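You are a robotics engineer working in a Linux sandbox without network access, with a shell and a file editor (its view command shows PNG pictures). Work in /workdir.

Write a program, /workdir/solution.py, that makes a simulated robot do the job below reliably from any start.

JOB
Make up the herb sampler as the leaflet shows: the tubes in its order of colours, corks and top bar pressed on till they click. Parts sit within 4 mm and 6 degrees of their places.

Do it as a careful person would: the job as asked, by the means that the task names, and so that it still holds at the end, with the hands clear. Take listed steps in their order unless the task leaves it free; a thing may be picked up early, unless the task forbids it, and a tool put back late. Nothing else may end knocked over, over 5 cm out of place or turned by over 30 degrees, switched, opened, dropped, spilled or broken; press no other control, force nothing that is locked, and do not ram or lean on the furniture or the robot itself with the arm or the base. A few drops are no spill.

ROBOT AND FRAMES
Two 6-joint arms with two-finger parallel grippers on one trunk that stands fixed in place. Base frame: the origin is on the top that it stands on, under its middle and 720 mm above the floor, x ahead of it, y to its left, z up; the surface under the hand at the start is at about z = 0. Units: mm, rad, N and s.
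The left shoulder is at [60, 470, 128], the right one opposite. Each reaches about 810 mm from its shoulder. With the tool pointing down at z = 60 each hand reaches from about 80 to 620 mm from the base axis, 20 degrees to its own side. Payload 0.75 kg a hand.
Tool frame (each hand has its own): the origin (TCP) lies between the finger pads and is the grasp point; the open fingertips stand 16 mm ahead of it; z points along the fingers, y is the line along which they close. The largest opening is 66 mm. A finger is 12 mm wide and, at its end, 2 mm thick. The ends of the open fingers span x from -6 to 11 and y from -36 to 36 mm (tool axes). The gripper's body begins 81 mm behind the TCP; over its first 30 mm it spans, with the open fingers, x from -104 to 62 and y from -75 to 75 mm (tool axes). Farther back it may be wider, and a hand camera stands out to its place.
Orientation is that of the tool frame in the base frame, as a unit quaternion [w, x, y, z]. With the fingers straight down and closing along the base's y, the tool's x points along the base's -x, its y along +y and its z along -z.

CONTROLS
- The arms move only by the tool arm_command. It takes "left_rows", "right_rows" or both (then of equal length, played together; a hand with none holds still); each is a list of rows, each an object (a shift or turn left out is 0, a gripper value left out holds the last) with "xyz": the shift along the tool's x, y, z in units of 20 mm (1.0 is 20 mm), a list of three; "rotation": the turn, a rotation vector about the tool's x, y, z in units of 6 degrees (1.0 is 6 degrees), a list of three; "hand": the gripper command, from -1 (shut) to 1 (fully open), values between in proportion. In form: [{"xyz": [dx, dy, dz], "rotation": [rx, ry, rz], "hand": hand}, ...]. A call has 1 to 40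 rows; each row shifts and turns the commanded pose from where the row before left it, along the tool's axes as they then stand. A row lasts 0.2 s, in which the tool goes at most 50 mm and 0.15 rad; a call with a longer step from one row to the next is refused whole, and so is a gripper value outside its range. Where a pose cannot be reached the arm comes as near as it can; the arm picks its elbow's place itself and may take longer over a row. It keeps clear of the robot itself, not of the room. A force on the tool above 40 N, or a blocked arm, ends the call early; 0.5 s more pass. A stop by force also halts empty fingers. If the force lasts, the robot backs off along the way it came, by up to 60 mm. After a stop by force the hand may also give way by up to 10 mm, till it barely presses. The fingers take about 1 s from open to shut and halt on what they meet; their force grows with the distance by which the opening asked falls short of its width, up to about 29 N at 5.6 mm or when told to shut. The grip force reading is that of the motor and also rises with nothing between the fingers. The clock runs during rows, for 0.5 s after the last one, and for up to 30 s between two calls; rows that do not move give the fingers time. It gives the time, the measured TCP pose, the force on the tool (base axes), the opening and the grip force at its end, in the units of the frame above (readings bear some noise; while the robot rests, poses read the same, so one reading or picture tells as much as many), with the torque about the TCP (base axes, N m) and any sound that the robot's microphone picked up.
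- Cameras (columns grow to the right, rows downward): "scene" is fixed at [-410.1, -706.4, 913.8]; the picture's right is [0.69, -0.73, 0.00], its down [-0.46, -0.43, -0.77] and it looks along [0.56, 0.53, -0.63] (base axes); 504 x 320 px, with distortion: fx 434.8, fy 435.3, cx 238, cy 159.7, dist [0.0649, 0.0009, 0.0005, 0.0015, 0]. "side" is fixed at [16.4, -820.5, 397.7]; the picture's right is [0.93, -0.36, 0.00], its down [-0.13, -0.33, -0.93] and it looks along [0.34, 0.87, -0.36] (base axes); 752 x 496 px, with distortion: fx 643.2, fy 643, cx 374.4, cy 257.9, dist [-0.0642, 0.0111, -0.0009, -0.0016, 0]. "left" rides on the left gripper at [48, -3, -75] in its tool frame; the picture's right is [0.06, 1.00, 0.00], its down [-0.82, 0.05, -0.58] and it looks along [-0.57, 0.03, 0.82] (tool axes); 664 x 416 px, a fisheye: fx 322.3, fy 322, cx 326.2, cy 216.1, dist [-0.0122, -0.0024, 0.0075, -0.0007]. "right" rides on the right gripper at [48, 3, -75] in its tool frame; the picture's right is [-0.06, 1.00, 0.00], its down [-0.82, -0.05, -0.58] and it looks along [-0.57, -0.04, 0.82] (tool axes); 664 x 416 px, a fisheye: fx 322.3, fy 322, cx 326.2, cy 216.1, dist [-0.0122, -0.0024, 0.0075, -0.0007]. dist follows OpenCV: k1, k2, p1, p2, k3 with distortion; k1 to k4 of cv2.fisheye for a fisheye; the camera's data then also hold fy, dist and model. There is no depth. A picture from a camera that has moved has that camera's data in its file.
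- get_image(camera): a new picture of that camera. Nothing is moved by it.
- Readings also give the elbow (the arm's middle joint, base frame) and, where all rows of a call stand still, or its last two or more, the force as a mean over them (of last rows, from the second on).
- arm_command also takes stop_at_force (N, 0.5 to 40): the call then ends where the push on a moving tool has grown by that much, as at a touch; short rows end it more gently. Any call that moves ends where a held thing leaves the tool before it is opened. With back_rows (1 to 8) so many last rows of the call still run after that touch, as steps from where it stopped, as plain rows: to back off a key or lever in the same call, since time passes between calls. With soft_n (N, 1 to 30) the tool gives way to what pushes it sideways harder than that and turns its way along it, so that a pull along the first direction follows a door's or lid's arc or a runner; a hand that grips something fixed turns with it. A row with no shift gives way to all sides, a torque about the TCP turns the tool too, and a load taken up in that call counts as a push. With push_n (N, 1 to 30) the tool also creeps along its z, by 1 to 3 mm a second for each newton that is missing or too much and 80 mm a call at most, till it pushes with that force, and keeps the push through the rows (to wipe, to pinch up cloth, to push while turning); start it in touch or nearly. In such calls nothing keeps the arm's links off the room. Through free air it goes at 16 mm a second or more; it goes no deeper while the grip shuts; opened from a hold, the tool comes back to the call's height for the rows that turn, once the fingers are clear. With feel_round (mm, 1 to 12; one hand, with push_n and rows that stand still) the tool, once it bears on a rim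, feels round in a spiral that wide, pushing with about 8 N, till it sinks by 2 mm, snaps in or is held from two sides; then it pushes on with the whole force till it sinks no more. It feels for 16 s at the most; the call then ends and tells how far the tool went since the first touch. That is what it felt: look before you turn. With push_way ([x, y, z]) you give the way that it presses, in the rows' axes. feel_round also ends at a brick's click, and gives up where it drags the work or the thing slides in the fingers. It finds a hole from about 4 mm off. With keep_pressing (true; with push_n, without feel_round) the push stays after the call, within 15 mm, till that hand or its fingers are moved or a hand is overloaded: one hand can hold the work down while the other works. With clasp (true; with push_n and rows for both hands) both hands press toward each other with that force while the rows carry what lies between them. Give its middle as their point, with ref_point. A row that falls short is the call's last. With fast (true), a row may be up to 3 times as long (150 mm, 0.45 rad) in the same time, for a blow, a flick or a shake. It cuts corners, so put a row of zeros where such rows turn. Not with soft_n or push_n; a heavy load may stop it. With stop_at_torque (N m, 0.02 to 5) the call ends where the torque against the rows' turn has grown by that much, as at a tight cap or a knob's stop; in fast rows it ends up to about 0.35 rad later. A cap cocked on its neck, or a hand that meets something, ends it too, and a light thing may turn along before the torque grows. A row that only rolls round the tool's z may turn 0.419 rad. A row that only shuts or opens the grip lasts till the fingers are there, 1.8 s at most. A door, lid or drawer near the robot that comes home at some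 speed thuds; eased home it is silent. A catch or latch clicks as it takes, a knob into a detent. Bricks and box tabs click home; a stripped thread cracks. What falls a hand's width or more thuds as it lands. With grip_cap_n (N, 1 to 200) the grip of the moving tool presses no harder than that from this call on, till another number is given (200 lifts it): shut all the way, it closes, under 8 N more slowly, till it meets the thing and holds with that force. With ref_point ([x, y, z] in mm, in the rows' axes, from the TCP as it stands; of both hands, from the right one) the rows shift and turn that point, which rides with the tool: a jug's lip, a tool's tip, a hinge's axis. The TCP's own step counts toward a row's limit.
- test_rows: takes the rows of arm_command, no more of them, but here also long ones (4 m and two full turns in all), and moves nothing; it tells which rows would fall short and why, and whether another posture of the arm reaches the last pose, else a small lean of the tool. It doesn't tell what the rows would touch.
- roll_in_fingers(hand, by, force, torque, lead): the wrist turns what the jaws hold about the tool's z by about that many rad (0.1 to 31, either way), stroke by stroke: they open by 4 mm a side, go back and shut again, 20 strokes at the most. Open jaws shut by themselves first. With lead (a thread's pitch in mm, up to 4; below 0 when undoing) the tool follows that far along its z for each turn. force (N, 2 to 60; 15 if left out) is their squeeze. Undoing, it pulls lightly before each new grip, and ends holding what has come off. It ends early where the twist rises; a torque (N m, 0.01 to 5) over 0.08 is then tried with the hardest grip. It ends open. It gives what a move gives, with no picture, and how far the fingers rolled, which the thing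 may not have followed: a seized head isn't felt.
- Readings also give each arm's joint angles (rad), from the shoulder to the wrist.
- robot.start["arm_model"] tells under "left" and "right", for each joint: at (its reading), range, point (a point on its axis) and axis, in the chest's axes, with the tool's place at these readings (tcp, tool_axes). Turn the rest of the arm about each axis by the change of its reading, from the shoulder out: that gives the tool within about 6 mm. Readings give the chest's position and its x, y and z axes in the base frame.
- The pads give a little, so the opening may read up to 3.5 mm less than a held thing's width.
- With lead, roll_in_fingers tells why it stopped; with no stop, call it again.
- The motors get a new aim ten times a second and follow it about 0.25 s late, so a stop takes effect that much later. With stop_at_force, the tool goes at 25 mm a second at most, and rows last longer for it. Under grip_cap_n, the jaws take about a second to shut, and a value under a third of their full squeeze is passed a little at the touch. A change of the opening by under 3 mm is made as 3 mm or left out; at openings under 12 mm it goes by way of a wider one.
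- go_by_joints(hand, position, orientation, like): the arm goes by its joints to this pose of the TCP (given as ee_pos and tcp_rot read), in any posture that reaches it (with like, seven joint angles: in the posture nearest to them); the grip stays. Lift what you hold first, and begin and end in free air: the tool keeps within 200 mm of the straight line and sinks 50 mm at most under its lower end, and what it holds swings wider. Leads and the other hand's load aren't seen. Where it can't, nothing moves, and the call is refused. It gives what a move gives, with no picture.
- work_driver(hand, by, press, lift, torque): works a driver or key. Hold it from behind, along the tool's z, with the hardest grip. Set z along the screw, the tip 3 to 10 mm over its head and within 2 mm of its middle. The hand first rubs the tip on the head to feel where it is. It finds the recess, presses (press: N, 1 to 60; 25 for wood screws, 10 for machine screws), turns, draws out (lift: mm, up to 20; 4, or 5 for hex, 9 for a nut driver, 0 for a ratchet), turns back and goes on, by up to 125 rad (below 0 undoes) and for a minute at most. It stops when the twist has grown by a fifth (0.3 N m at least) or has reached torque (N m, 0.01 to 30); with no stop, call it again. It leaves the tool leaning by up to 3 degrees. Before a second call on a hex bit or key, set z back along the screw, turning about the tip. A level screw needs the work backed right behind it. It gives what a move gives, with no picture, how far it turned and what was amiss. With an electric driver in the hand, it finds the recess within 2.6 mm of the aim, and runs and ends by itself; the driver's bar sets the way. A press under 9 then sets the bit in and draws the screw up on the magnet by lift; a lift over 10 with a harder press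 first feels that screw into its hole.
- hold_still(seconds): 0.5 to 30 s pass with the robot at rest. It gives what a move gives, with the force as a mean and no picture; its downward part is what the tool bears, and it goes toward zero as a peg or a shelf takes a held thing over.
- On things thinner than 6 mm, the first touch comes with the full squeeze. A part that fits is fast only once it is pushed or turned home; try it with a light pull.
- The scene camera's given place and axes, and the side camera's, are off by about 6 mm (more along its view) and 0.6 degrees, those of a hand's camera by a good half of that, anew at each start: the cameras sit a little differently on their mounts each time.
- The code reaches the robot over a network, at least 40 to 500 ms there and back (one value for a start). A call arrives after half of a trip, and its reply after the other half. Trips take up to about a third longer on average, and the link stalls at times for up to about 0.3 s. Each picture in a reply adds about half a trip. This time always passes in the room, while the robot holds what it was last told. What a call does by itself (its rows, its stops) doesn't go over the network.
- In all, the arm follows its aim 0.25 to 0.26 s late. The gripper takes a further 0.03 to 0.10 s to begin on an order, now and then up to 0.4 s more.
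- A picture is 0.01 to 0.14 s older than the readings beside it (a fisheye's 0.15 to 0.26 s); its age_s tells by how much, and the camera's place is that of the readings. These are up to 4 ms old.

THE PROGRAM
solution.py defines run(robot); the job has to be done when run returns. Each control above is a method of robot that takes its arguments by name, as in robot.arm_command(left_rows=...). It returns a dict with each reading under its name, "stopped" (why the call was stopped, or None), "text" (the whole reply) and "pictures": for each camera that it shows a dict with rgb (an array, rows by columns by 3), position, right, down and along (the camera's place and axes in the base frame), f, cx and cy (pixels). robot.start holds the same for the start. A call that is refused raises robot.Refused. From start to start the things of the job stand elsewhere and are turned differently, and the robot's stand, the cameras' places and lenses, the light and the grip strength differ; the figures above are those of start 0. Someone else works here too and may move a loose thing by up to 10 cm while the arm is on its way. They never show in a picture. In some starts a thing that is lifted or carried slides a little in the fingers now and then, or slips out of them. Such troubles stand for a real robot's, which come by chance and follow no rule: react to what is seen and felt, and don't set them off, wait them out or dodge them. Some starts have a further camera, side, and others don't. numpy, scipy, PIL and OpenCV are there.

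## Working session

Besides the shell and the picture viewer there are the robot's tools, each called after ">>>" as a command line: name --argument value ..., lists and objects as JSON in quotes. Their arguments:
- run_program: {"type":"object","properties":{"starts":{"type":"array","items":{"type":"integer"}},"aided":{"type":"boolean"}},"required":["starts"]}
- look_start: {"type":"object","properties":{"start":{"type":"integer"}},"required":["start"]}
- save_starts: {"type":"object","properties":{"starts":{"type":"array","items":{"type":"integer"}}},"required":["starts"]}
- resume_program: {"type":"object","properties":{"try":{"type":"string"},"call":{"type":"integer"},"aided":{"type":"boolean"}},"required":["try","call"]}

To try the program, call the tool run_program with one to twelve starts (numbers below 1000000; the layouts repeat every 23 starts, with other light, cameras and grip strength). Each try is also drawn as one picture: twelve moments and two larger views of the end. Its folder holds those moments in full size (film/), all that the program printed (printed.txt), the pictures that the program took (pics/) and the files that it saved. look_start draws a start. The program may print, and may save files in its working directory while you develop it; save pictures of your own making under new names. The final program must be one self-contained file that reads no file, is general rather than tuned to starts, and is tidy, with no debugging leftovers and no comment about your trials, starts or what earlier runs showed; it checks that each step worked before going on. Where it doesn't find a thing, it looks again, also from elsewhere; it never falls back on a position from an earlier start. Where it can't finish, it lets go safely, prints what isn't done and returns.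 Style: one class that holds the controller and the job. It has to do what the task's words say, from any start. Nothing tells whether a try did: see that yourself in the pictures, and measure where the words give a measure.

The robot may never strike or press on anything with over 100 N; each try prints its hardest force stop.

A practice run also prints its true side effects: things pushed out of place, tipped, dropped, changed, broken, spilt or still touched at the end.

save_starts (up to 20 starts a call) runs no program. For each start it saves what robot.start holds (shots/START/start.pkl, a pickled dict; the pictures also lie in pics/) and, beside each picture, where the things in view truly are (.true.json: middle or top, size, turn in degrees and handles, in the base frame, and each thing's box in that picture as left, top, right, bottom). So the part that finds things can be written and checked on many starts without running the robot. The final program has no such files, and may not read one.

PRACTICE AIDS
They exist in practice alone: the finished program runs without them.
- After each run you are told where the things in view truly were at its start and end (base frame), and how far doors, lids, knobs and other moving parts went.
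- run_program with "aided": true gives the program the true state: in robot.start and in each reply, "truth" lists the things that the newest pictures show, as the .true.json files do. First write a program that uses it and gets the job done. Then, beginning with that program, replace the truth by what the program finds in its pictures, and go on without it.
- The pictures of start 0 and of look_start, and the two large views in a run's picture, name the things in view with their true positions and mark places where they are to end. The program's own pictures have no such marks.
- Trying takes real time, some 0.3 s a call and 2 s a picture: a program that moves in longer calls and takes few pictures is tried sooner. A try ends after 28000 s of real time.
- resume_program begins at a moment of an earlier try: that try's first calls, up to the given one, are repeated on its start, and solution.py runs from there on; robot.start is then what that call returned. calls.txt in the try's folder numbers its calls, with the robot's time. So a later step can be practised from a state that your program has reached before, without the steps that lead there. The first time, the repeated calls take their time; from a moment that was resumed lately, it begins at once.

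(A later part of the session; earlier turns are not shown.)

View /tmp/a.png

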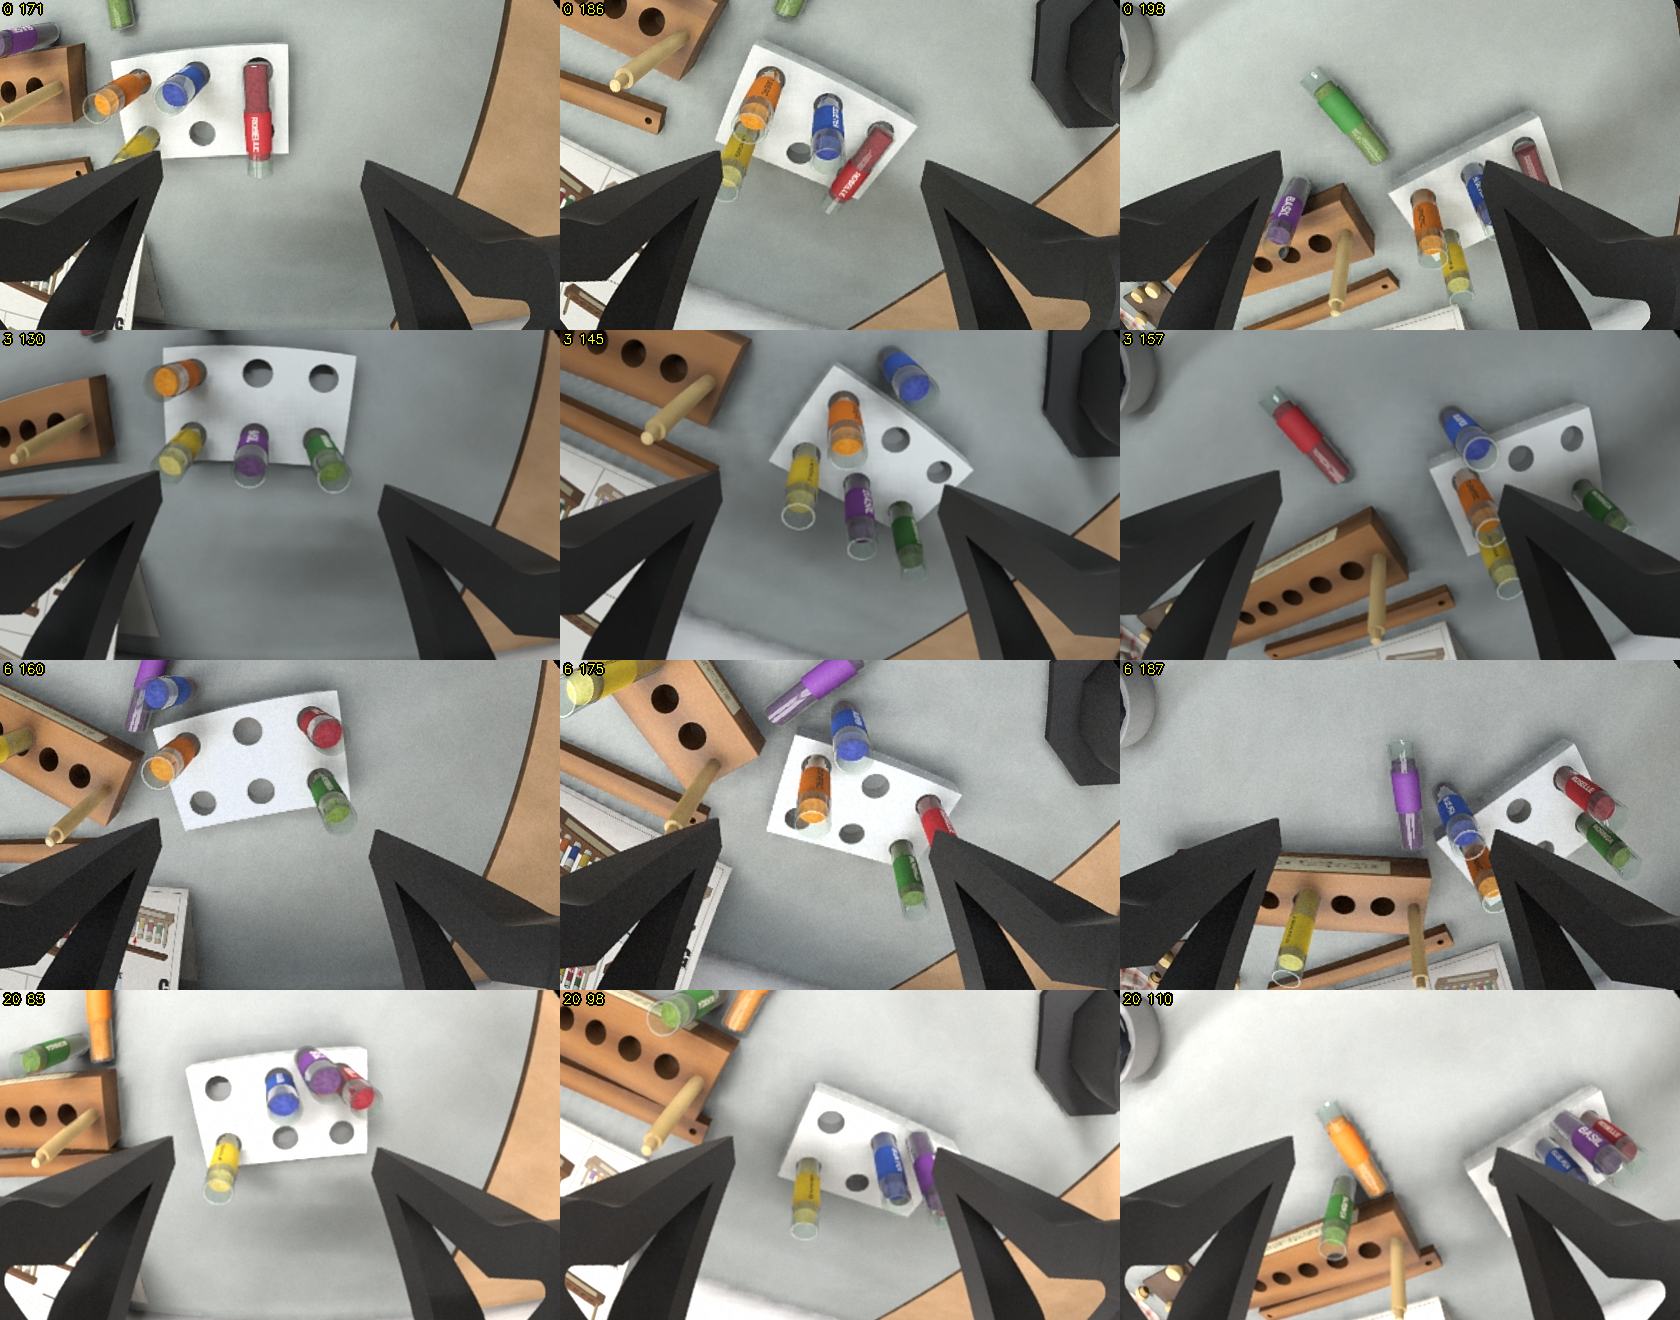

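```bash
cd /workdir; ls dev dev/src; wc -l dev/src/*.py; ls runs | tail -20
```

```text
dev:
base.py
build.sh
debug.py
dims.py
e1.py
e2.py
e20.py
e21.py
e22.py
e23.py
e24.py
e3.py
e4.py
e5.py
e6.py
ed.py
geo.py
lay.py
lg.sh
mont.py
none.py
off.py
p1.py
p2.py
p3.py
p4.py
show.py
sim.py
sol.py
src
src_021
src_022
summ.py
t1.py
t10.py
t11.py
t12.py
t13.py
t14.py
t15.py
t16.py
t17.py
t18.py
t19.py
t2.py
t20.py
t21.py
t22.py
t23.py
t24.py
t25.py
t26.py
t27.py
t28.py
t29.py
t3.py
t30.py
t31.py
t32.py
t33.py
t4.py
t40.py
t41.py
t42.py
t43.py
t44.py
t45.py
t5.py
t50.py
t51.py
t52.py
t53.py
t54.py
t55.py
t56.py
t57.py
t58.py
t59.py
t6.py
t60.py
t7.py
t8.py
t9.py
truth.py

dev/src:
a_head.py
b_const.py
c_geom.py
d_ctrl.py
e_see.py
f_find.py
g_plan.py
h_job.py
z_end.py
   15 dev/src/a_head.py
   73 dev/src/b_const.py
  474 dev/src/c_geom.py
  183 dev/src/d_ctrl.py
  177 dev/src/e_see.py
  211 dev/src/f_find.py
  157 dev/src/g_plan.py
  405 dev/src/h_job.py
    3 dev/src/z_end.py
 1698 total
021_start8
022_start14
022_start15
022_start16
022_start17
022_start18
022_start19
022_start20
022_start21
022_start22
022_start3
022_start6
022_start9
023_start9
024_start0
024_start16
024_start20
024_start3
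024_start6
024_start9
```

```bash
cd /workdir/dev; cat src/a_head.py src/b_const.py src/c_geom.py
```

```text
"""Makes up the herb sampler: six tubes in the leaflet's order, six corks, the top bar.

The hand cameras do all the measuring. Outlines of the known parts are fitted to the edges in
their pictures, and every sighting of the stand also calibrates the arm that took it.
Lengths are in mm and angles in rad; a pose is a 4 x 4 matrix in the base frame.
"""
from itertools import chain, product
from types import SimpleNamespace

import cv2
import numpy as np
from scipy import ndimage
from scipy.optimize import linear_sum_assignment
from scipy.spatial.transform import Rotation


# The kit. Each part has its origin in the middle of its underside and its z upward.
STAND_HALF, STAND_FOOT, STAND_TOP = (152.0, 40.0), 2.5, 40.0
STAND_PLAY = np.diag(np.square([0.5, 0.5, 0.7, 0.0025, 0.0025, 0.002]))
HOLES, HOLE_RADIUS, HOLE_FLOOR = 42.0 * (np.arange(6) - 2.5), 12.6, 10.0
POST_X, POST_RADIUS, POST_TOP = 138.0, 7.0, 134.0
PEG_RADIUS, PEG_TOP = 4.0, 146.0
TUBE_LENGTH, TUBE_BORE, HERB_TOP = 110.0, 10.7, 97.0
SLEEVE, SLEEVE_RADIUS = (44.0, 84.0), 12.7
PLUG_LENGTH, PLUG_RADIUS, PLUG_END = 11.0, 10.1, 8.35
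CORK_HEIGHT, CORK_RADIUS = 22.8, 13.45
CORK_SEAT = HOLE_FLOOR + TUBE_LENGTH - PLUG_LENGTH
CORK_TILTS = np.radians([0, 68, 92, 180])
BAR_HALF, BAR_HEIGHT = (152.0, 15.0), 16.0
TRAY_FLOOR, BLOCK_HALF = 6.0, np.array([85.0, 55.0, 13.0])
TABLE = (100, -540), (480, 1140)
# The leaflet leans away along its x. LEAFLET_ROW are the first and last sleeve of its finished picture.
LEAFLET_LENGTH, LEAFLET_WIDTH, LEAFLET_SLOPE = 328.0, 420.0, np.radians(54)
LEAFLET_ROW = np.array([(48.0, 65.0, 66.0), (40.0, -20.0, 55.0)])

# The robot.
JOINTS = [0, 1, 3, 4, 5, 6]
FINE_JOINTS = [1, 3, 4, 5]
STIFFNESS = np.array([43.0, 265.0, 227.0, 10.0, 37.0, 10.4]) * 1000
SURPLUS = 0.01
WRIST_REACH, ELBOW_FOLD = 596.0, 2.8
FULL_OPENING = 66.0
PAD, TIP = np.array([3.5, 0.0, 10.5]), np.array([7.0, 0.0, 15.8])
CAMERA, CLEAR_SIGHT = np.array([48.0, 0.0, -75.0]), np.array([-0.24, 0.0, 0.97])
FINGER_EDGES = (((12.6, 10.6, -4.2), (8.4, 2.4, 15.8), 14),
                ((8.4, 0.0, 15.8), (-1.2, 0.0, 15.8), 6),
                ((-1.2, 0.0, 15.8), (-16.0, 4.1, -24.2), 20))
FINGER_BORDER = np.array([(-40, 11, -72), (-16, 4.1, -24.2), (-1.2, 0, 15.8), (8.4, 0, 15.8),
                          (8.4, 2.4, 15.8), (15, 16, -17), (21, 20, -30), (22, 60, -32), (22, 200, -32)])
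# Balls (x, y, z, radius) that fill a shut finger, and the rest of the hand.
FINGER_BALLS = np.array([(1, 1.5, 14, 2.2), (6.5, 1.5, 14, 2.2), (-1, 3.5, 6, 3.5), (8, 3.5, 6, 3.5),
                         (-3, 6.5, -5, 5), (9.5, 6.5, -5, 5), (-6, 10.5, -18, 7), (12.5, 10.5, -18, 7),
                         (-8, 15, -33, 9.5), (17, 15, -33, 9.5), (-9, 17, -50, 10.5), (8, 17, -50, 10.5),
                         (26, 17, -50, 10.5), (-3, 17, -66, 10), (18, 17, -66, 10)])
HAND_BALLS = np.array([(x, y, -88, 15) for x in (-10, 17) for y in np.linspace(-62, 62, 9)]
                      + [(46, 0, -81, 16), (-45, 0, -112, 20), (-86, 6, -109, 20), (-86, -6, -109, 20),
                         (-75, 0, -135, 25), (0, 0, -135, 40), (0, 0, -190, 45)])
POLE = (60.0, 0.0), 42.0
BODY_MARGIN, CLUTTER_HEIGHT = 8.0, 38.0
# Grips to choose from; how much wider than a part the fingers open, and how far it is first lifted.
LEANS, ROLLS = np.radians([-48, -42, -34, -22, -10, 0, 10, 18, 26, 34, 42, 50]), np.radians([0, -7, 7, -13, 13])
TAKE, LET_GO, LIFT = 19.0, 13.0, 36.0
STEEPEST = 0.95
PRESSES = (5, 10, 14, 18, 21, 24, 26, 28)
# Where the left hand looks from: x, y, z, facing and lean (degrees). The right hand's are mirrored.
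PARKING = (290, 370, 240, 0, 0)
STAND_VIEWS = ((250, 90, 250, 0, 0), (310, 150, 220, -50, 0), (200, 50, 200, -10, 15), (250, 250, 240, -10, 0))
LEAFLET_VIEWS = ((370, 60, 200, 0, 40), (250, 90, 250, 0, 0), (370, 190, 200, 0, 40),
                 (320, 10, 200, -15, 35), (330, 300, 200, -10, 35))
TABLE_VIEWS = ((310, 330, 250, 0, 0), (250, 350, 230, 0, 15), (380, 210, 220, 0, 0), (300, 440, 230, -40, 10),
               (380, 350, 220, -20, 0), (260, 230, 230, 30, 10), (310, 150, 220, -50, 0), (250, 90, 250, 0, 0),
               (370, 40, 210, -10, 22), (190, 230, 230, -30, 0), (190, 90, 230, -70, 0), (430, 150, 210, -80, 10))
# The same in the stand's frame, for watching the top bar.
BAR_VIEWS = ((150, 65, 235, 0, 22), (180, 70, 235, -12, 24), (210, 75, 240, -25, 25), (200, 110, 230, -20, 32))
# Looks at the stand: at which of its x, with what facing and lean, and from how far.
GAZES = ((40, 0, 3, 260), (0, -15, 25, 280), (60, -50, 5, 250), (90, 25, 15, 240), (110, -25, 30, 260),
         (30, -75, 15, 250), (100, -35, 12, 240), (130, 0, 22, 250), (140, -60, 25, 260), (70, -5, 35, 300))
UP = np.array([0.0, 0.0, 1.0])


class Trouble(Exception):
    """A step did not work."""


class NoWay(Trouble):
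    """A hand cannot get to a pose; it has not moved."""


# ---------------------------------------------------------------- poses

def unit(v):
    return v / (np.linalg.norm(v, axis=-1, keepdims=True) + 1e-12)


def turn(vector):
    return cv2.Rodrigues(np.array(vector, float))[0]


def make_pose(position=(0, 0, 0), rotation=np.eye(3)):
    pose = np.eye(4)
    pose[:3, :3], pose[:3, 3] = rotation, position
    return pose


def level_pose(x, y, z, yaw=0.0):
    return make_pose((x, y, z), turn(yaw * UP))


def inverse(pose):
    return make_pose(-pose[:3, :3].T @ pose[:3, 3], pose[:3, :3].T)


def apply(pose, points):
    return np.asarray(points, float) @ pose[:3, :3].T + pose[:3, 3]


def nudge(pose, step):
    """The pose shifted by step[:3] and turned about its origin by step[3:], in outer axes."""
    return make_pose(pose[:3, 3] + step[:3], turn(step[3:]) @ pose[:3, :3])


def shifted(pose, shift):
    return make_pose(pose[:3, 3] + shift, pose[:3, :3])


def gap(to, start):
    """The step with which nudge takes one pose to another."""
    rotation = Rotation.from_matrix(to[:3, :3] @ start[:3, :3].T).as_rotvec()
    return np.r_[to[:3, 3] - start[:3, 3], rotation]


def heading(vector):
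    return float(np.arctan2(vector[1], vector[0]))


def direction(angle):
    return np.array([np.cos(angle), np.sin(angle), 0.0])


def wrapped(angle):
    return (angle + np.pi) % (2 * np.pi) - np.pi


def tool_axes(facing, lean=0.0, roll=0.0):
    """Fingers down, the camera looking toward `facing`, the fingertips leant that way by `lean`."""
    flip = np.diag([-1.0, 1.0, -1.0])
    return turn(facing * UP) @ turn((roll, 0, 0)) @ turn((0, -lean, 0)) @ flip


def spread(*sigmas):
    return np.diag(np.square(np.array(sigmas, float)))


def lever(origin, point):
    """Turns a step about `origin` into the same step about `point`."""
    return np.block([[np.eye(3), np.cross(np.eye(3), point - origin).T], [np.zeros((3, 3)), np.eye(3)]])


def play(pose, frame, *sigmas):
    """The covariance of a part's step when it has this much play in the axes of `frame`."""
    link = lever(frame[:3, 3], pose[:3, 3]) @ np.kron(np.eye(2), frame[:3, :3])
    return link @ spread(*sigmas) @ link.T


def distance_to(points, solids):
    """From each point to the nearest solid: (pose of its middle, half sizes, rounding of its sides)."""
    nearest, columns = np.inf, np.reshape(points, (-1, 3)).T.copy()
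    for pose, half, rounding in solids:
        x, y, z = abs(pose[:3, :3].T @ (columns - pose[:3, 3:])) - half[:, None]
        side = np.sqrt(x.clip(0) ** 2 + y.clip(0) ** 2) - rounding + np.maximum(x, y).clip(None, 0)
        outside = np.sqrt(side.clip(0) ** 2 + z.clip(0) ** 2)
        nearest = np.minimum(nearest, outside + np.maximum(side, z).clip(None, 0))
    return np.broadcast_to(nearest, columns.shape[1:]).reshape(points.shape[:-1]).copy()


# ---------------------------------------------------------------- arm kinematics

def forward(arm, q):
    """The tool's pose at these joint angles, and its Jacobian."""
    rotation, offset, axes, points = np.eye(3), np.zeros(3), [], []
    for axis, point, angle in zip(arm.axes, arm.points, q - arm.at):
        axes.append(rotation @ axis)
        points.append(rotation @ point + offset)
        rotation = rotation @ turn(axis * angle)
        offset = points[-1] - rotation @ point
    pose = make_pose(offset, rotation) @ arm.tool
    return pose, np.c_[np.cross(axes, pose[:3, 3] - points), axes].T


def stretch(arm, pose):
    """How far the wrist is from the shoulder."""
    return np.linalg.norm(apply(pose, arm.wrist) - arm.points[1])


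def twist(arm, pose):
    """How far the hand faces to the left of the line from the shoulder."""
    return wrapped(heading(pose[:3, 1]) - np.pi / 2 - heading(pose[:3, 3] - arm.points[1]))


def lean_of(pose):
    return float(np.arctan2(-pose[2, 0], -pose[2, 2]))


def backed(pose, distance):
    return shifted(pose, -distance * pose[:3, 2])


def lookout(arm, place):
    x, y, z, facing, lean = place
    return make_pose((x, arm.side * y, z), tool_axes(arm.side * np.radians(facing), np.radians(lean)))


def gaze(arm, point, facing, lean, distance):
    """The tool pose whose camera sees a point clear of the fingers; degrees, mirrored for the right hand."""
    axes = tool_axes(arm.side * np.radians(facing), np.radians(lean))
    return make_pose(point - axes @ (CAMERA + distance * CLEAR_SIGHT), axes)


def trace(arm, start, goal, speed, ease=True):
    """The poses of a straight move, `speed` mm apart at the most, that starts and ends gently."""
    swing = wrapped(heading(goal[:3, 3] - arm.points[1]) - heading(start[:3, 3] - arm.points[1]))
    yaw = twist(arm, goal) - twist(arm, start) + swing
    step = gap(make_pose(goal[:3, 3], turn(-yaw * UP) @ goal[:3, :3]), start)
    length = max(np.linalg.norm(step[:3]) / speed, (np.linalg.norm(step[3:]) + abs(yaw)) / min(0.125, speed / 120))
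    rows = np.arange(int(length + (3.2 if ease else 1)))
    paces = np.minimum(1, np.minimum((rows + 1) / 2, 0.15 * 2.4 ** np.minimum(rows[::-1], 3))) ** ease
    return [nudge(nudge(start, part * step), np.r_[0, 0, 0, 0, 0, part * yaw])
            for part in np.cumsum(paces) / paces.sum()]


def follow(arm, poses, q=None, wrist=0.1):
    """Joint angles along a chain of poses with the wrist bent by at least so much, or None."""
    if q is None:
        q = arm.at.copy()
        q[0] += arm.axes[0, 2] * (heading(poses[0][:3, 3] - arm.points[1]) - heading(arm.tool[:3, 3] - arm.points[1]))
        q[5] += arm.axes[5, 2] * (twist(arm, poses[0]) - twist(arm, arm.tool))
    angles = []
    for pose in poses:
        q = solve_joints(arm, pose, q) if stretch(arm, pose) < WRIST_REACH + 4 else None
        if q is None or (q < arm.limits[0] + 0.08).any() or (q > arm.limits[1] - 0.08).any() or q[4] < wrist:
            return None
        angles.append(q)
    return angles


def solve_joints(arm, pose, q):
    """The joint angles next to q that give this pose, or None."""
    q = np.array(q, float)
    for _ in range(40):
        here, jacobian = forward(arm, q)
        step = np.linalg.lstsq(jacobian, gap(pose, here), rcond=None)[0]
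        q += step / max(1.0, abs(step).max() / 0.3)
        if abs(step).max() < 2e-3:
            return q
    return None


def friction_band(arm, pose):
    """Middle and half width of the lead that each joint's aim needs before the joint slides."""
    radius = np.linalg.norm(apply(pose, 0.7 * arm.wrist)[:2] - arm.points[1][:2])
    middle = np.array([0.0, -0.048 * radius, -5.5, 0.0, 1.0, 0.0])
    half = np.array([3.0, 7.0 + 0.019 * radius, 6.5, 2.5, 4.0, 3.0])
    return middle / 1000, half / 1000


# ---------------------------------------------------------------- pictures

def project(lens, points):
    """Pixels of points in a fisheye camera's frame."""
    radius = np.hypot(points[..., 0], points[..., 1]) + 1e-9
    angle = np.arctan2(radius, points[..., 2])
    scale = angle * np.polyval(lens.bend, angle * angle) / radius
    return lens.centre + lens.focal * points[..., :2] * scale[..., None]


def pixels_of(view, points):
    return project(view.lens, apply(inverse(view.pose), points))


def rays_of(view, pixels):
    """Unit directions, in the base frame, in which these pixels look."""
    flat = (np.atleast_2d(pixels) - view.lens.centre) / view.lens.focal
    angle = bent = np.linalg.norm(flat, axis=1)
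    for _ in range(6):
        angle = bent / np.polyval(view.lens.bend, angle * angle)
    return np.c_[np.sin(angle)[:, None] * unit(flat), np.cos(angle)] @ view.pose[:3, :3].T


def on_level(view, pixels, z):
    rays, eye = rays_of(view, pixels), view.pose[:3, 3]
    return eye + rays * ((z - eye[2]) / np.minimum(rays[:, 2], -1e-3))[:, None]


def sample(image, pixels):
    grid = pixels.reshape(len(pixels), -1, 2).astype(np.float32)
    values = cv2.remap(image, grid, None, cv2.INTER_LINEAR)
    return values.reshape(pixels.shape[:-1] + image.shape[2:])


def top_view(view, z, corner, size, cell):
    """Grid points on the level z and the pixels that show them."""
    x, y = np.meshgrid(*(c + np.arange(0, s, cell) for c, s in zip(corner, size)), indexing="ij")
    points = np.dstack([x, y, np.full_like(x, z, dtype=float)])
    return points, pixels_of(view, points)


def behind(points, eye, rods):
    """Which points are hidden from the eye by one of the rods (end, end, radius)."""
    hidden, sight = np.zeros(len(points), bool), points - eye
    for start, end, radius in rods:
        axis, offset = end - start, start - eye
        along = np.full(len(points), 0.5)
        for _ in range(4):
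            part = ((offset + along[:, None] * axis) * sight).sum(1) / (sight * sight).sum(1)
            nearest = np.clip(part, 0, 1)[:, None] * sight - offset
            along = np.clip(nearest @ axis / (axis @ axis), 0, 1)
        hidden |= np.linalg.norm(nearest - along[:, None] * axis, axis=1) < radius
    return hidden


# ---------------------------------------------------------------- outlines
# An outline is an array of rows (point, tangent) in the frame of its part, as seen from `eye`.

def line(start, end, count):
    start, end = np.array(start, float), np.array(end, float)
    steps = (np.arange(count)[:, None] + 0.5) / count
    return np.c_[start + steps * (end - start), np.tile(unit(end - start), (count, 1))]


def ring(centre, radius, count):
    angles = 2 * np.pi * np.arange(count) / count
    cos, sin, zero = np.cos(angles), np.sin(angles), np.zeros(count)
    return np.c_[centre + radius * np.c_[cos, sin, zero], -sin, cos, zero]


def arc(middle, z, radius, span, count):
    """Part of a level ring about the z axis, `span` to either side of the heading `middle`."""
    angles = middle + np.linspace(-span, span, count)
    cos, sin, zero = np.cos(angles), np.sin(angles), np.zeros(count)
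    return np.c_[radius * cos, radius * sin, zero + z, -sin, cos, zero]


def flanks(eye, x, low, high, count):
    """The two sides of an upright cone at (x, 0); low and high are each (z, radius)."""
    to_eye = eye[:2] - (x, 0)
    radius = low[1] + (high[1] - low[1]) * (eye[2] - low[0]) / (high[0] - low[0])
    if np.linalg.norm(to_eye) < 1.15 * abs(radius):
        return np.zeros((0, 6))
    half = np.arccos(radius / np.linalg.norm(to_eye))
    sides = [direction(heading(to_eye) + sign * half) for sign in (1, -1)]
    return np.vstack([line((x, 0, low[0]) + low[1] * side, (x, 0, high[0]) + high[1] * side, count)
                      for side in sides])


def box_outline(eye, half, bottom, top, spacing):
    corners = np.array([(1, -1), (1, 1), (-1, 1), (-1, -1), (1, -1)]) * half
    edges = []
    for start, end in zip(corners, corners[1:]):
        count = max(4, int(np.linalg.norm(end - start) / spacing))
        edges.append(line((*start, top), (*end, top), count))
        middle = (start + end) / 2
        if unit(middle) @ unit(eye - (*middle, top))[:2] > 0.3:
            edges.append(line((*start, bottom), (*end, bottom), count // 2))
    return np.vstack(edges)


def stand_outline(eye):
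    parts = [box_outline(eye, STAND_HALF, STAND_FOOT, STAND_TOP, 7)]
    parts += [ring((x, 0, STAND_TOP), HOLE_RADIUS, 20) for x in HOLES]
    for x in (-POST_X, POST_X):
        parts.append(flanks(eye, x, (STAND_TOP + 6, POST_RADIUS), (POST_TOP - 4, POST_RADIUS), 12))
        parts.append(flanks(eye, x, (POST_TOP + 4, PEG_RADIUS), (PEG_TOP - 2, PEG_RADIUS), 3))
    return np.vstack(parts)


def tube_outline(eye):
    near, (low, high) = heading(eye), SLEEVE
    return np.vstack([flanks(eye, 0, (low + 2, SLEEVE_RADIUS), (high - 2, SLEEVE_RADIUS), 14),
                      arc(near, low, SLEEVE_RADIUS, 1.2, 16), arc(near, high, SLEEVE_RADIUS, 1.2, 16),
                      arc(near, TUBE_LENGTH, TUBE_BORE, 0.9, 12)])


def cork_outline(eye):
    outline = np.vstack([
        ring((0, 0, 0), PLUG_END, 24), flanks(eye, 0, (2.5, PLUG_RADIUS), (10, PLUG_RADIUS), 5),
        ring((0, 0, PLUG_LENGTH), CORK_RADIUS, 36), ring((0, 0, CORK_HEIGHT), CORK_RADIUS, 36),
        flanks(eye, 0, (PLUG_LENGTH + 1, CORK_RADIUS), (CORK_HEIGHT - 1, CORK_RADIUS), 5)])
    sight = outline[:, None, :3] + unit(eye - outline[:, :3])[:, None] * np.arange(1, 26)[:, None]
    radius = np.interp(sight[..., 2], [0, 2, PLUG_LENGTH, PLUG_LENGTH + 0.01, CORK_HEIGHT],
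                       [PLUG_END, PLUG_RADIUS, PLUG_RADIUS, CORK_RADIUS, CORK_RADIUS], 0, 0)
    return outline[(np.hypot(sight[..., 0], sight[..., 1]) > radius - 0.3).all(1)]


def bar_outline(eye):
    ends = [line((x, -13, BAR_HEIGHT), (x, 13, BAR_HEIGHT), 6) for x in (-BAR_HALF[0], BAR_HALF[0])]
    holes = [ring((x, 0, BAR_HEIGHT), PEG_RADIUS, 12) for x in (-POST_X, POST_X)]
    return np.vstack([box_outline(eye, BAR_HALF, 0.5, BAR_HEIGHT, 6), *ends, *holes])


def finger_outline(opening):
    edges = []
    for side in (1, -1):
        for *ends, count in FINGER_EDGES:
            start, end = ((np.array(ends) + (0, opening / 2, 0)) * (1, side, 1))[::side]
            edges.append(line(start + 0.1 * (end - start), end - 0.1 * (end - start), count))
    return np.vstack(edges)


def in_picture(view, pose, outline):
    """The outline's points in the camera's frame, their pixels and the normals there."""
    to_camera = inverse(view.pose) @ pose
    points = apply(to_camera, outline[:, :3])
    pixels = project(view.lens, points)
    along = unit(project(view.lens, points + 0.1 * outline[:, 3:] @ to_camera[:3, :3].T) - pixels)
    return points, pixels, along[:, ::-1] * (1, -1)


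def find_edges(view, pixels, normals, width):
    """Along each normal, the offset of the most likely edge and whether there is one."""
    offsets = np.arange(-width - 1, width + 1.01, 0.5)
    spots = pixels[:, None] + offsets[:, None] * normals[:, None]
    along = (normals[:, ::-1] * (1, -1))[:, None]
    profile = sum(sample(view.smooth, spots + k * along) for k in (-1, 0, 1)) / 3
    slope = np.linalg.norm(profile[:, 2:] - profile[:, :-2], axis=2)
    before, at, after = slope[:, :-2], slope[:, 1:-1], slope[:, 2:]
    offsets = offsets[2:-2]
    ridges = (at >= before) & (at >= after) & (at > view.grain)
    score = np.sqrt(at) * ridges * np.exp(-0.5 * (offsets / (0.9 * width)) ** 2)
    best = np.arange(len(pixels)), score.argmax(1)
    curve = np.minimum(before[best] - 2 * at[best] + after[best], -1e-9)
    return offsets[best[1]] + 0.25 * (before[best] - after[best]) / curve, score[best] > 0


def fit(view, shape, guess, prior, widths, rods=(), start=None, noise=1.0):
    """Fits a part's outline to a picture. The prior is the covariance of the step from `guess`."""
    pose, stiffness = guess if start is None else start, np.linalg.inv(prior)
    eye, axes = view.pose[:3, 3], view.pose[:3, :3]
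    result = SimpleNamespace(pose=guess, doubt=prior, hits=0, share=0.0)
    for width in widths:
        outline = shape(apply(inverse(pose), eye))
        _, pixels, normals = in_picture(view, pose, outline)
        seen = sample(view.clear, pixels) > 0.9
        seen &= ~behind(apply(pose, outline[:, :3]), eye, rods)
        if seen.sum() < 8:
            return result
        outline, pixels, normals = outline[seen], pixels[seen], normals[seen]
        offsets, found = find_edges(view, pixels, normals, width)
        edges = pixels + offsets[:, None] * normals
        for _ in range(3):
            points, pixels, _ = in_picture(view, pose, outline)
            misses = ((edges - pixels) * normals).sum(1)
            moved = project(view.lens, points + 0.01 * axes[:, None]) - pixels
            slopes = (moved * normals).sum(2).T / 0.01
            slopes = np.c_[slopes, np.cross(outline[:, :3] @ pose[:3, :3].T, slopes)]
            weights = found / (1 + (misses / max(0.5, width / 4)) ** 2) / noise ** 2
            doubt = np.linalg.inv(slopes.T * weights @ slopes + stiffness)
            pose = nudge(pose, doubt @ (slopes.T * weights @ misses - stiffness @ gap(pose, guess)))
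    hits = int((found & (abs(misses) < 0.9)).sum())
    return SimpleNamespace(pose=pose, doubt=doubt, hits=hits, share=hits / len(found))


def merit(found):
    return found.share * min(found.hits, 40)


def best_placing(evidence, patches, yaws, cell):
    """Where on a top view a pattern of patches (x, y, half sizes, weight) collects most evidence."""
    reach = int(max(np.hypot(abs(x) + a, abs(y) + b) for x, y, a, b, _ in patches) / cell) + 1
    grid = cell * np.mgrid[-reach:reach + 1, -reach:reach + 1]
    best = (-np.inf,)
    for yaw in yaws:
        u, v = np.tensordot(turn(-yaw * UP)[:2, :2], grid, 1)
        pattern = np.zeros(u.shape, np.float32)
        for x, y, a, b, weight in patches:
            pattern[(abs(u - x) <= a) & (abs(v - y) <= b)] = weight
        score = cv2.filter2D(evidence, -1, pattern, borderType=cv2.BORDER_CONSTANT)
        index = np.unravel_index(score.argmax(), score.shape)
        best = max(best, (score[index] / abs(pattern).sum(), index, yaw))
    return best


def peaks(score, size, least, most):
    """Indices of the highest local maxima."""
    found = np.argwhere((score == ndimage.maximum_filter(score, size)) & (score > least))
    return sorted(map(tuple, found), key=lambda index: -score[index])[:most]


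def hue_gap(one, other):
    return abs(wrapped(heading(one) - heading(other)))


# ---------------------------------------------------------------- the loose parts
# width: what the gripper reads on it; grip: the height at which it is held; depth: how far it goes in;
# rise: how high over its seat it is brought; steepest: the hand's greatest lean there; wring: how far it
# may be twisted to ease it in; turns: in how many ways round it fits; shadow, balls: its bulk.

TUBE = SimpleNamespace(
    name="tube", outline=tube_outline, half=np.array([0, 0, TUBE_LENGTH / 2]), rounding=SLEEVE_RADIUS,
    width=24.0, grip=98.0, depth=STAND_TOP - HOLE_FLOOR, rise=52, steepest=0.8, wring=0.1, turns=24,
    shadow=14.5, balls=np.array([(0, 0, z, SLEEVE_RADIUS) for z in range(10, 101, 15)]))
CORK = SimpleNamespace(
    name="cork", outline=cork_outline, half=np.array([0, 0, CORK_HEIGHT / 2]), rounding=CORK_RADIUS,
    width=26.0, grip=17.0, depth=PLUG_LENGTH, rise=30, steepest=0.48, wring=0.13, turns=24,
    shadow=15.0, balls=np.array([(0, 0, 10.0, 11.0), (0, 0, 14.0, 14.0)]))
BAR = SimpleNamespace(
    name="top bar", outline=bar_outline, half=np.array([*BAR_HALF, BAR_HEIGHT / 2]), rounding=0.0,
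    width=29.0, grip=10.0, depth=PEG_TOP - POST_TOP, rise=30, steepest=0.5, wring=0.02, turns=2,
    shadow=18.0, balls=np.array([(x, y, 8, 8) for x in range(-144, 145, 12) for y in (-7, 7)]))


def make_place(kind, name, x, z, colour=None):
    """A place in the stand's frame. It is filled once its part is in it, and done once that is checked."""
    return SimpleNamespace(kind=kind, name=name, seat=level_pose(x, 0, z), colour=colour,
                           filled=False, pressed=False, done=False)


def middle_of(kind, pose):
    return apply(pose, kind.half * UP)


def tilt_of(pose):
    return float(np.arccos(np.clip(pose[2, 2], -1, 1)))


def lowest(kind, pose):
    """The height of the lowest point of a tube or cork."""
    rims = ((0, PLUG_END), (PLUG_LENGTH, CORK_RADIUS)) if kind is CORK else ((0, kind.rounding),)
    return min(apply(pose, z * UP)[2] - radius * np.sin(tilt_of(pose))
               for z, radius in (*rims, (2 * kind.half[2], kind.rounding)))


def resting(kind, spot, level, tilt=0.0, toward=0.0):
    """The pose of a part whose middle is over `spot` and whose top is tilted toward a heading."""
    pose = make_pose(rotation=turn(toward * UP) @ turn((0, tilt, 0)))
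    return shifted(pose, np.r_[spot[:2] - middle_of(kind, pose)[:2], level - lowest(kind, pose)])


def solid_of(kind, pose):
    return pose @ make_pose(kind.half * UP), kind.half, kind.rounding


def spins(pose, count=24):
    """A pose and the same turned about its own z, in equal steps."""
    return [pose @ level_pose(0, 0, 0, 2 * np.pi * k / count) for k in range(count)]


def hand_balls(opening):
    finger = FINGER_BALLS + (0, opening / 2, 0, 0)
    return np.vstack([finger, finger * (1, -1, 1, 1), HAND_BALLS])


def room(poses, balls, solids, margin):
    """For each tool pose, the least distance from the balls to the solids and, but for fingers, the table.

    The body of the hand strays farther than the fingers do, so a margin is taken off its distance.
    """
    poses, fingers = np.array(poses), 2 * len(FINGER_BALLS)
    points = balls[:, :3] @ poses[..., :3, :3].swapaxes(-1, -2) + poses[..., None, :3, 3]
    distances = distance_to(points, solids)
    distances[..., fingers:fingers + len(HAND_BALLS)] -= margin
    distances[..., fingers:] = np.minimum(distances[..., fingers:], points[..., fingers:, 2] - TRAY_FLOOR)
    return (distances - balls[:, 3]).min(-1)
```

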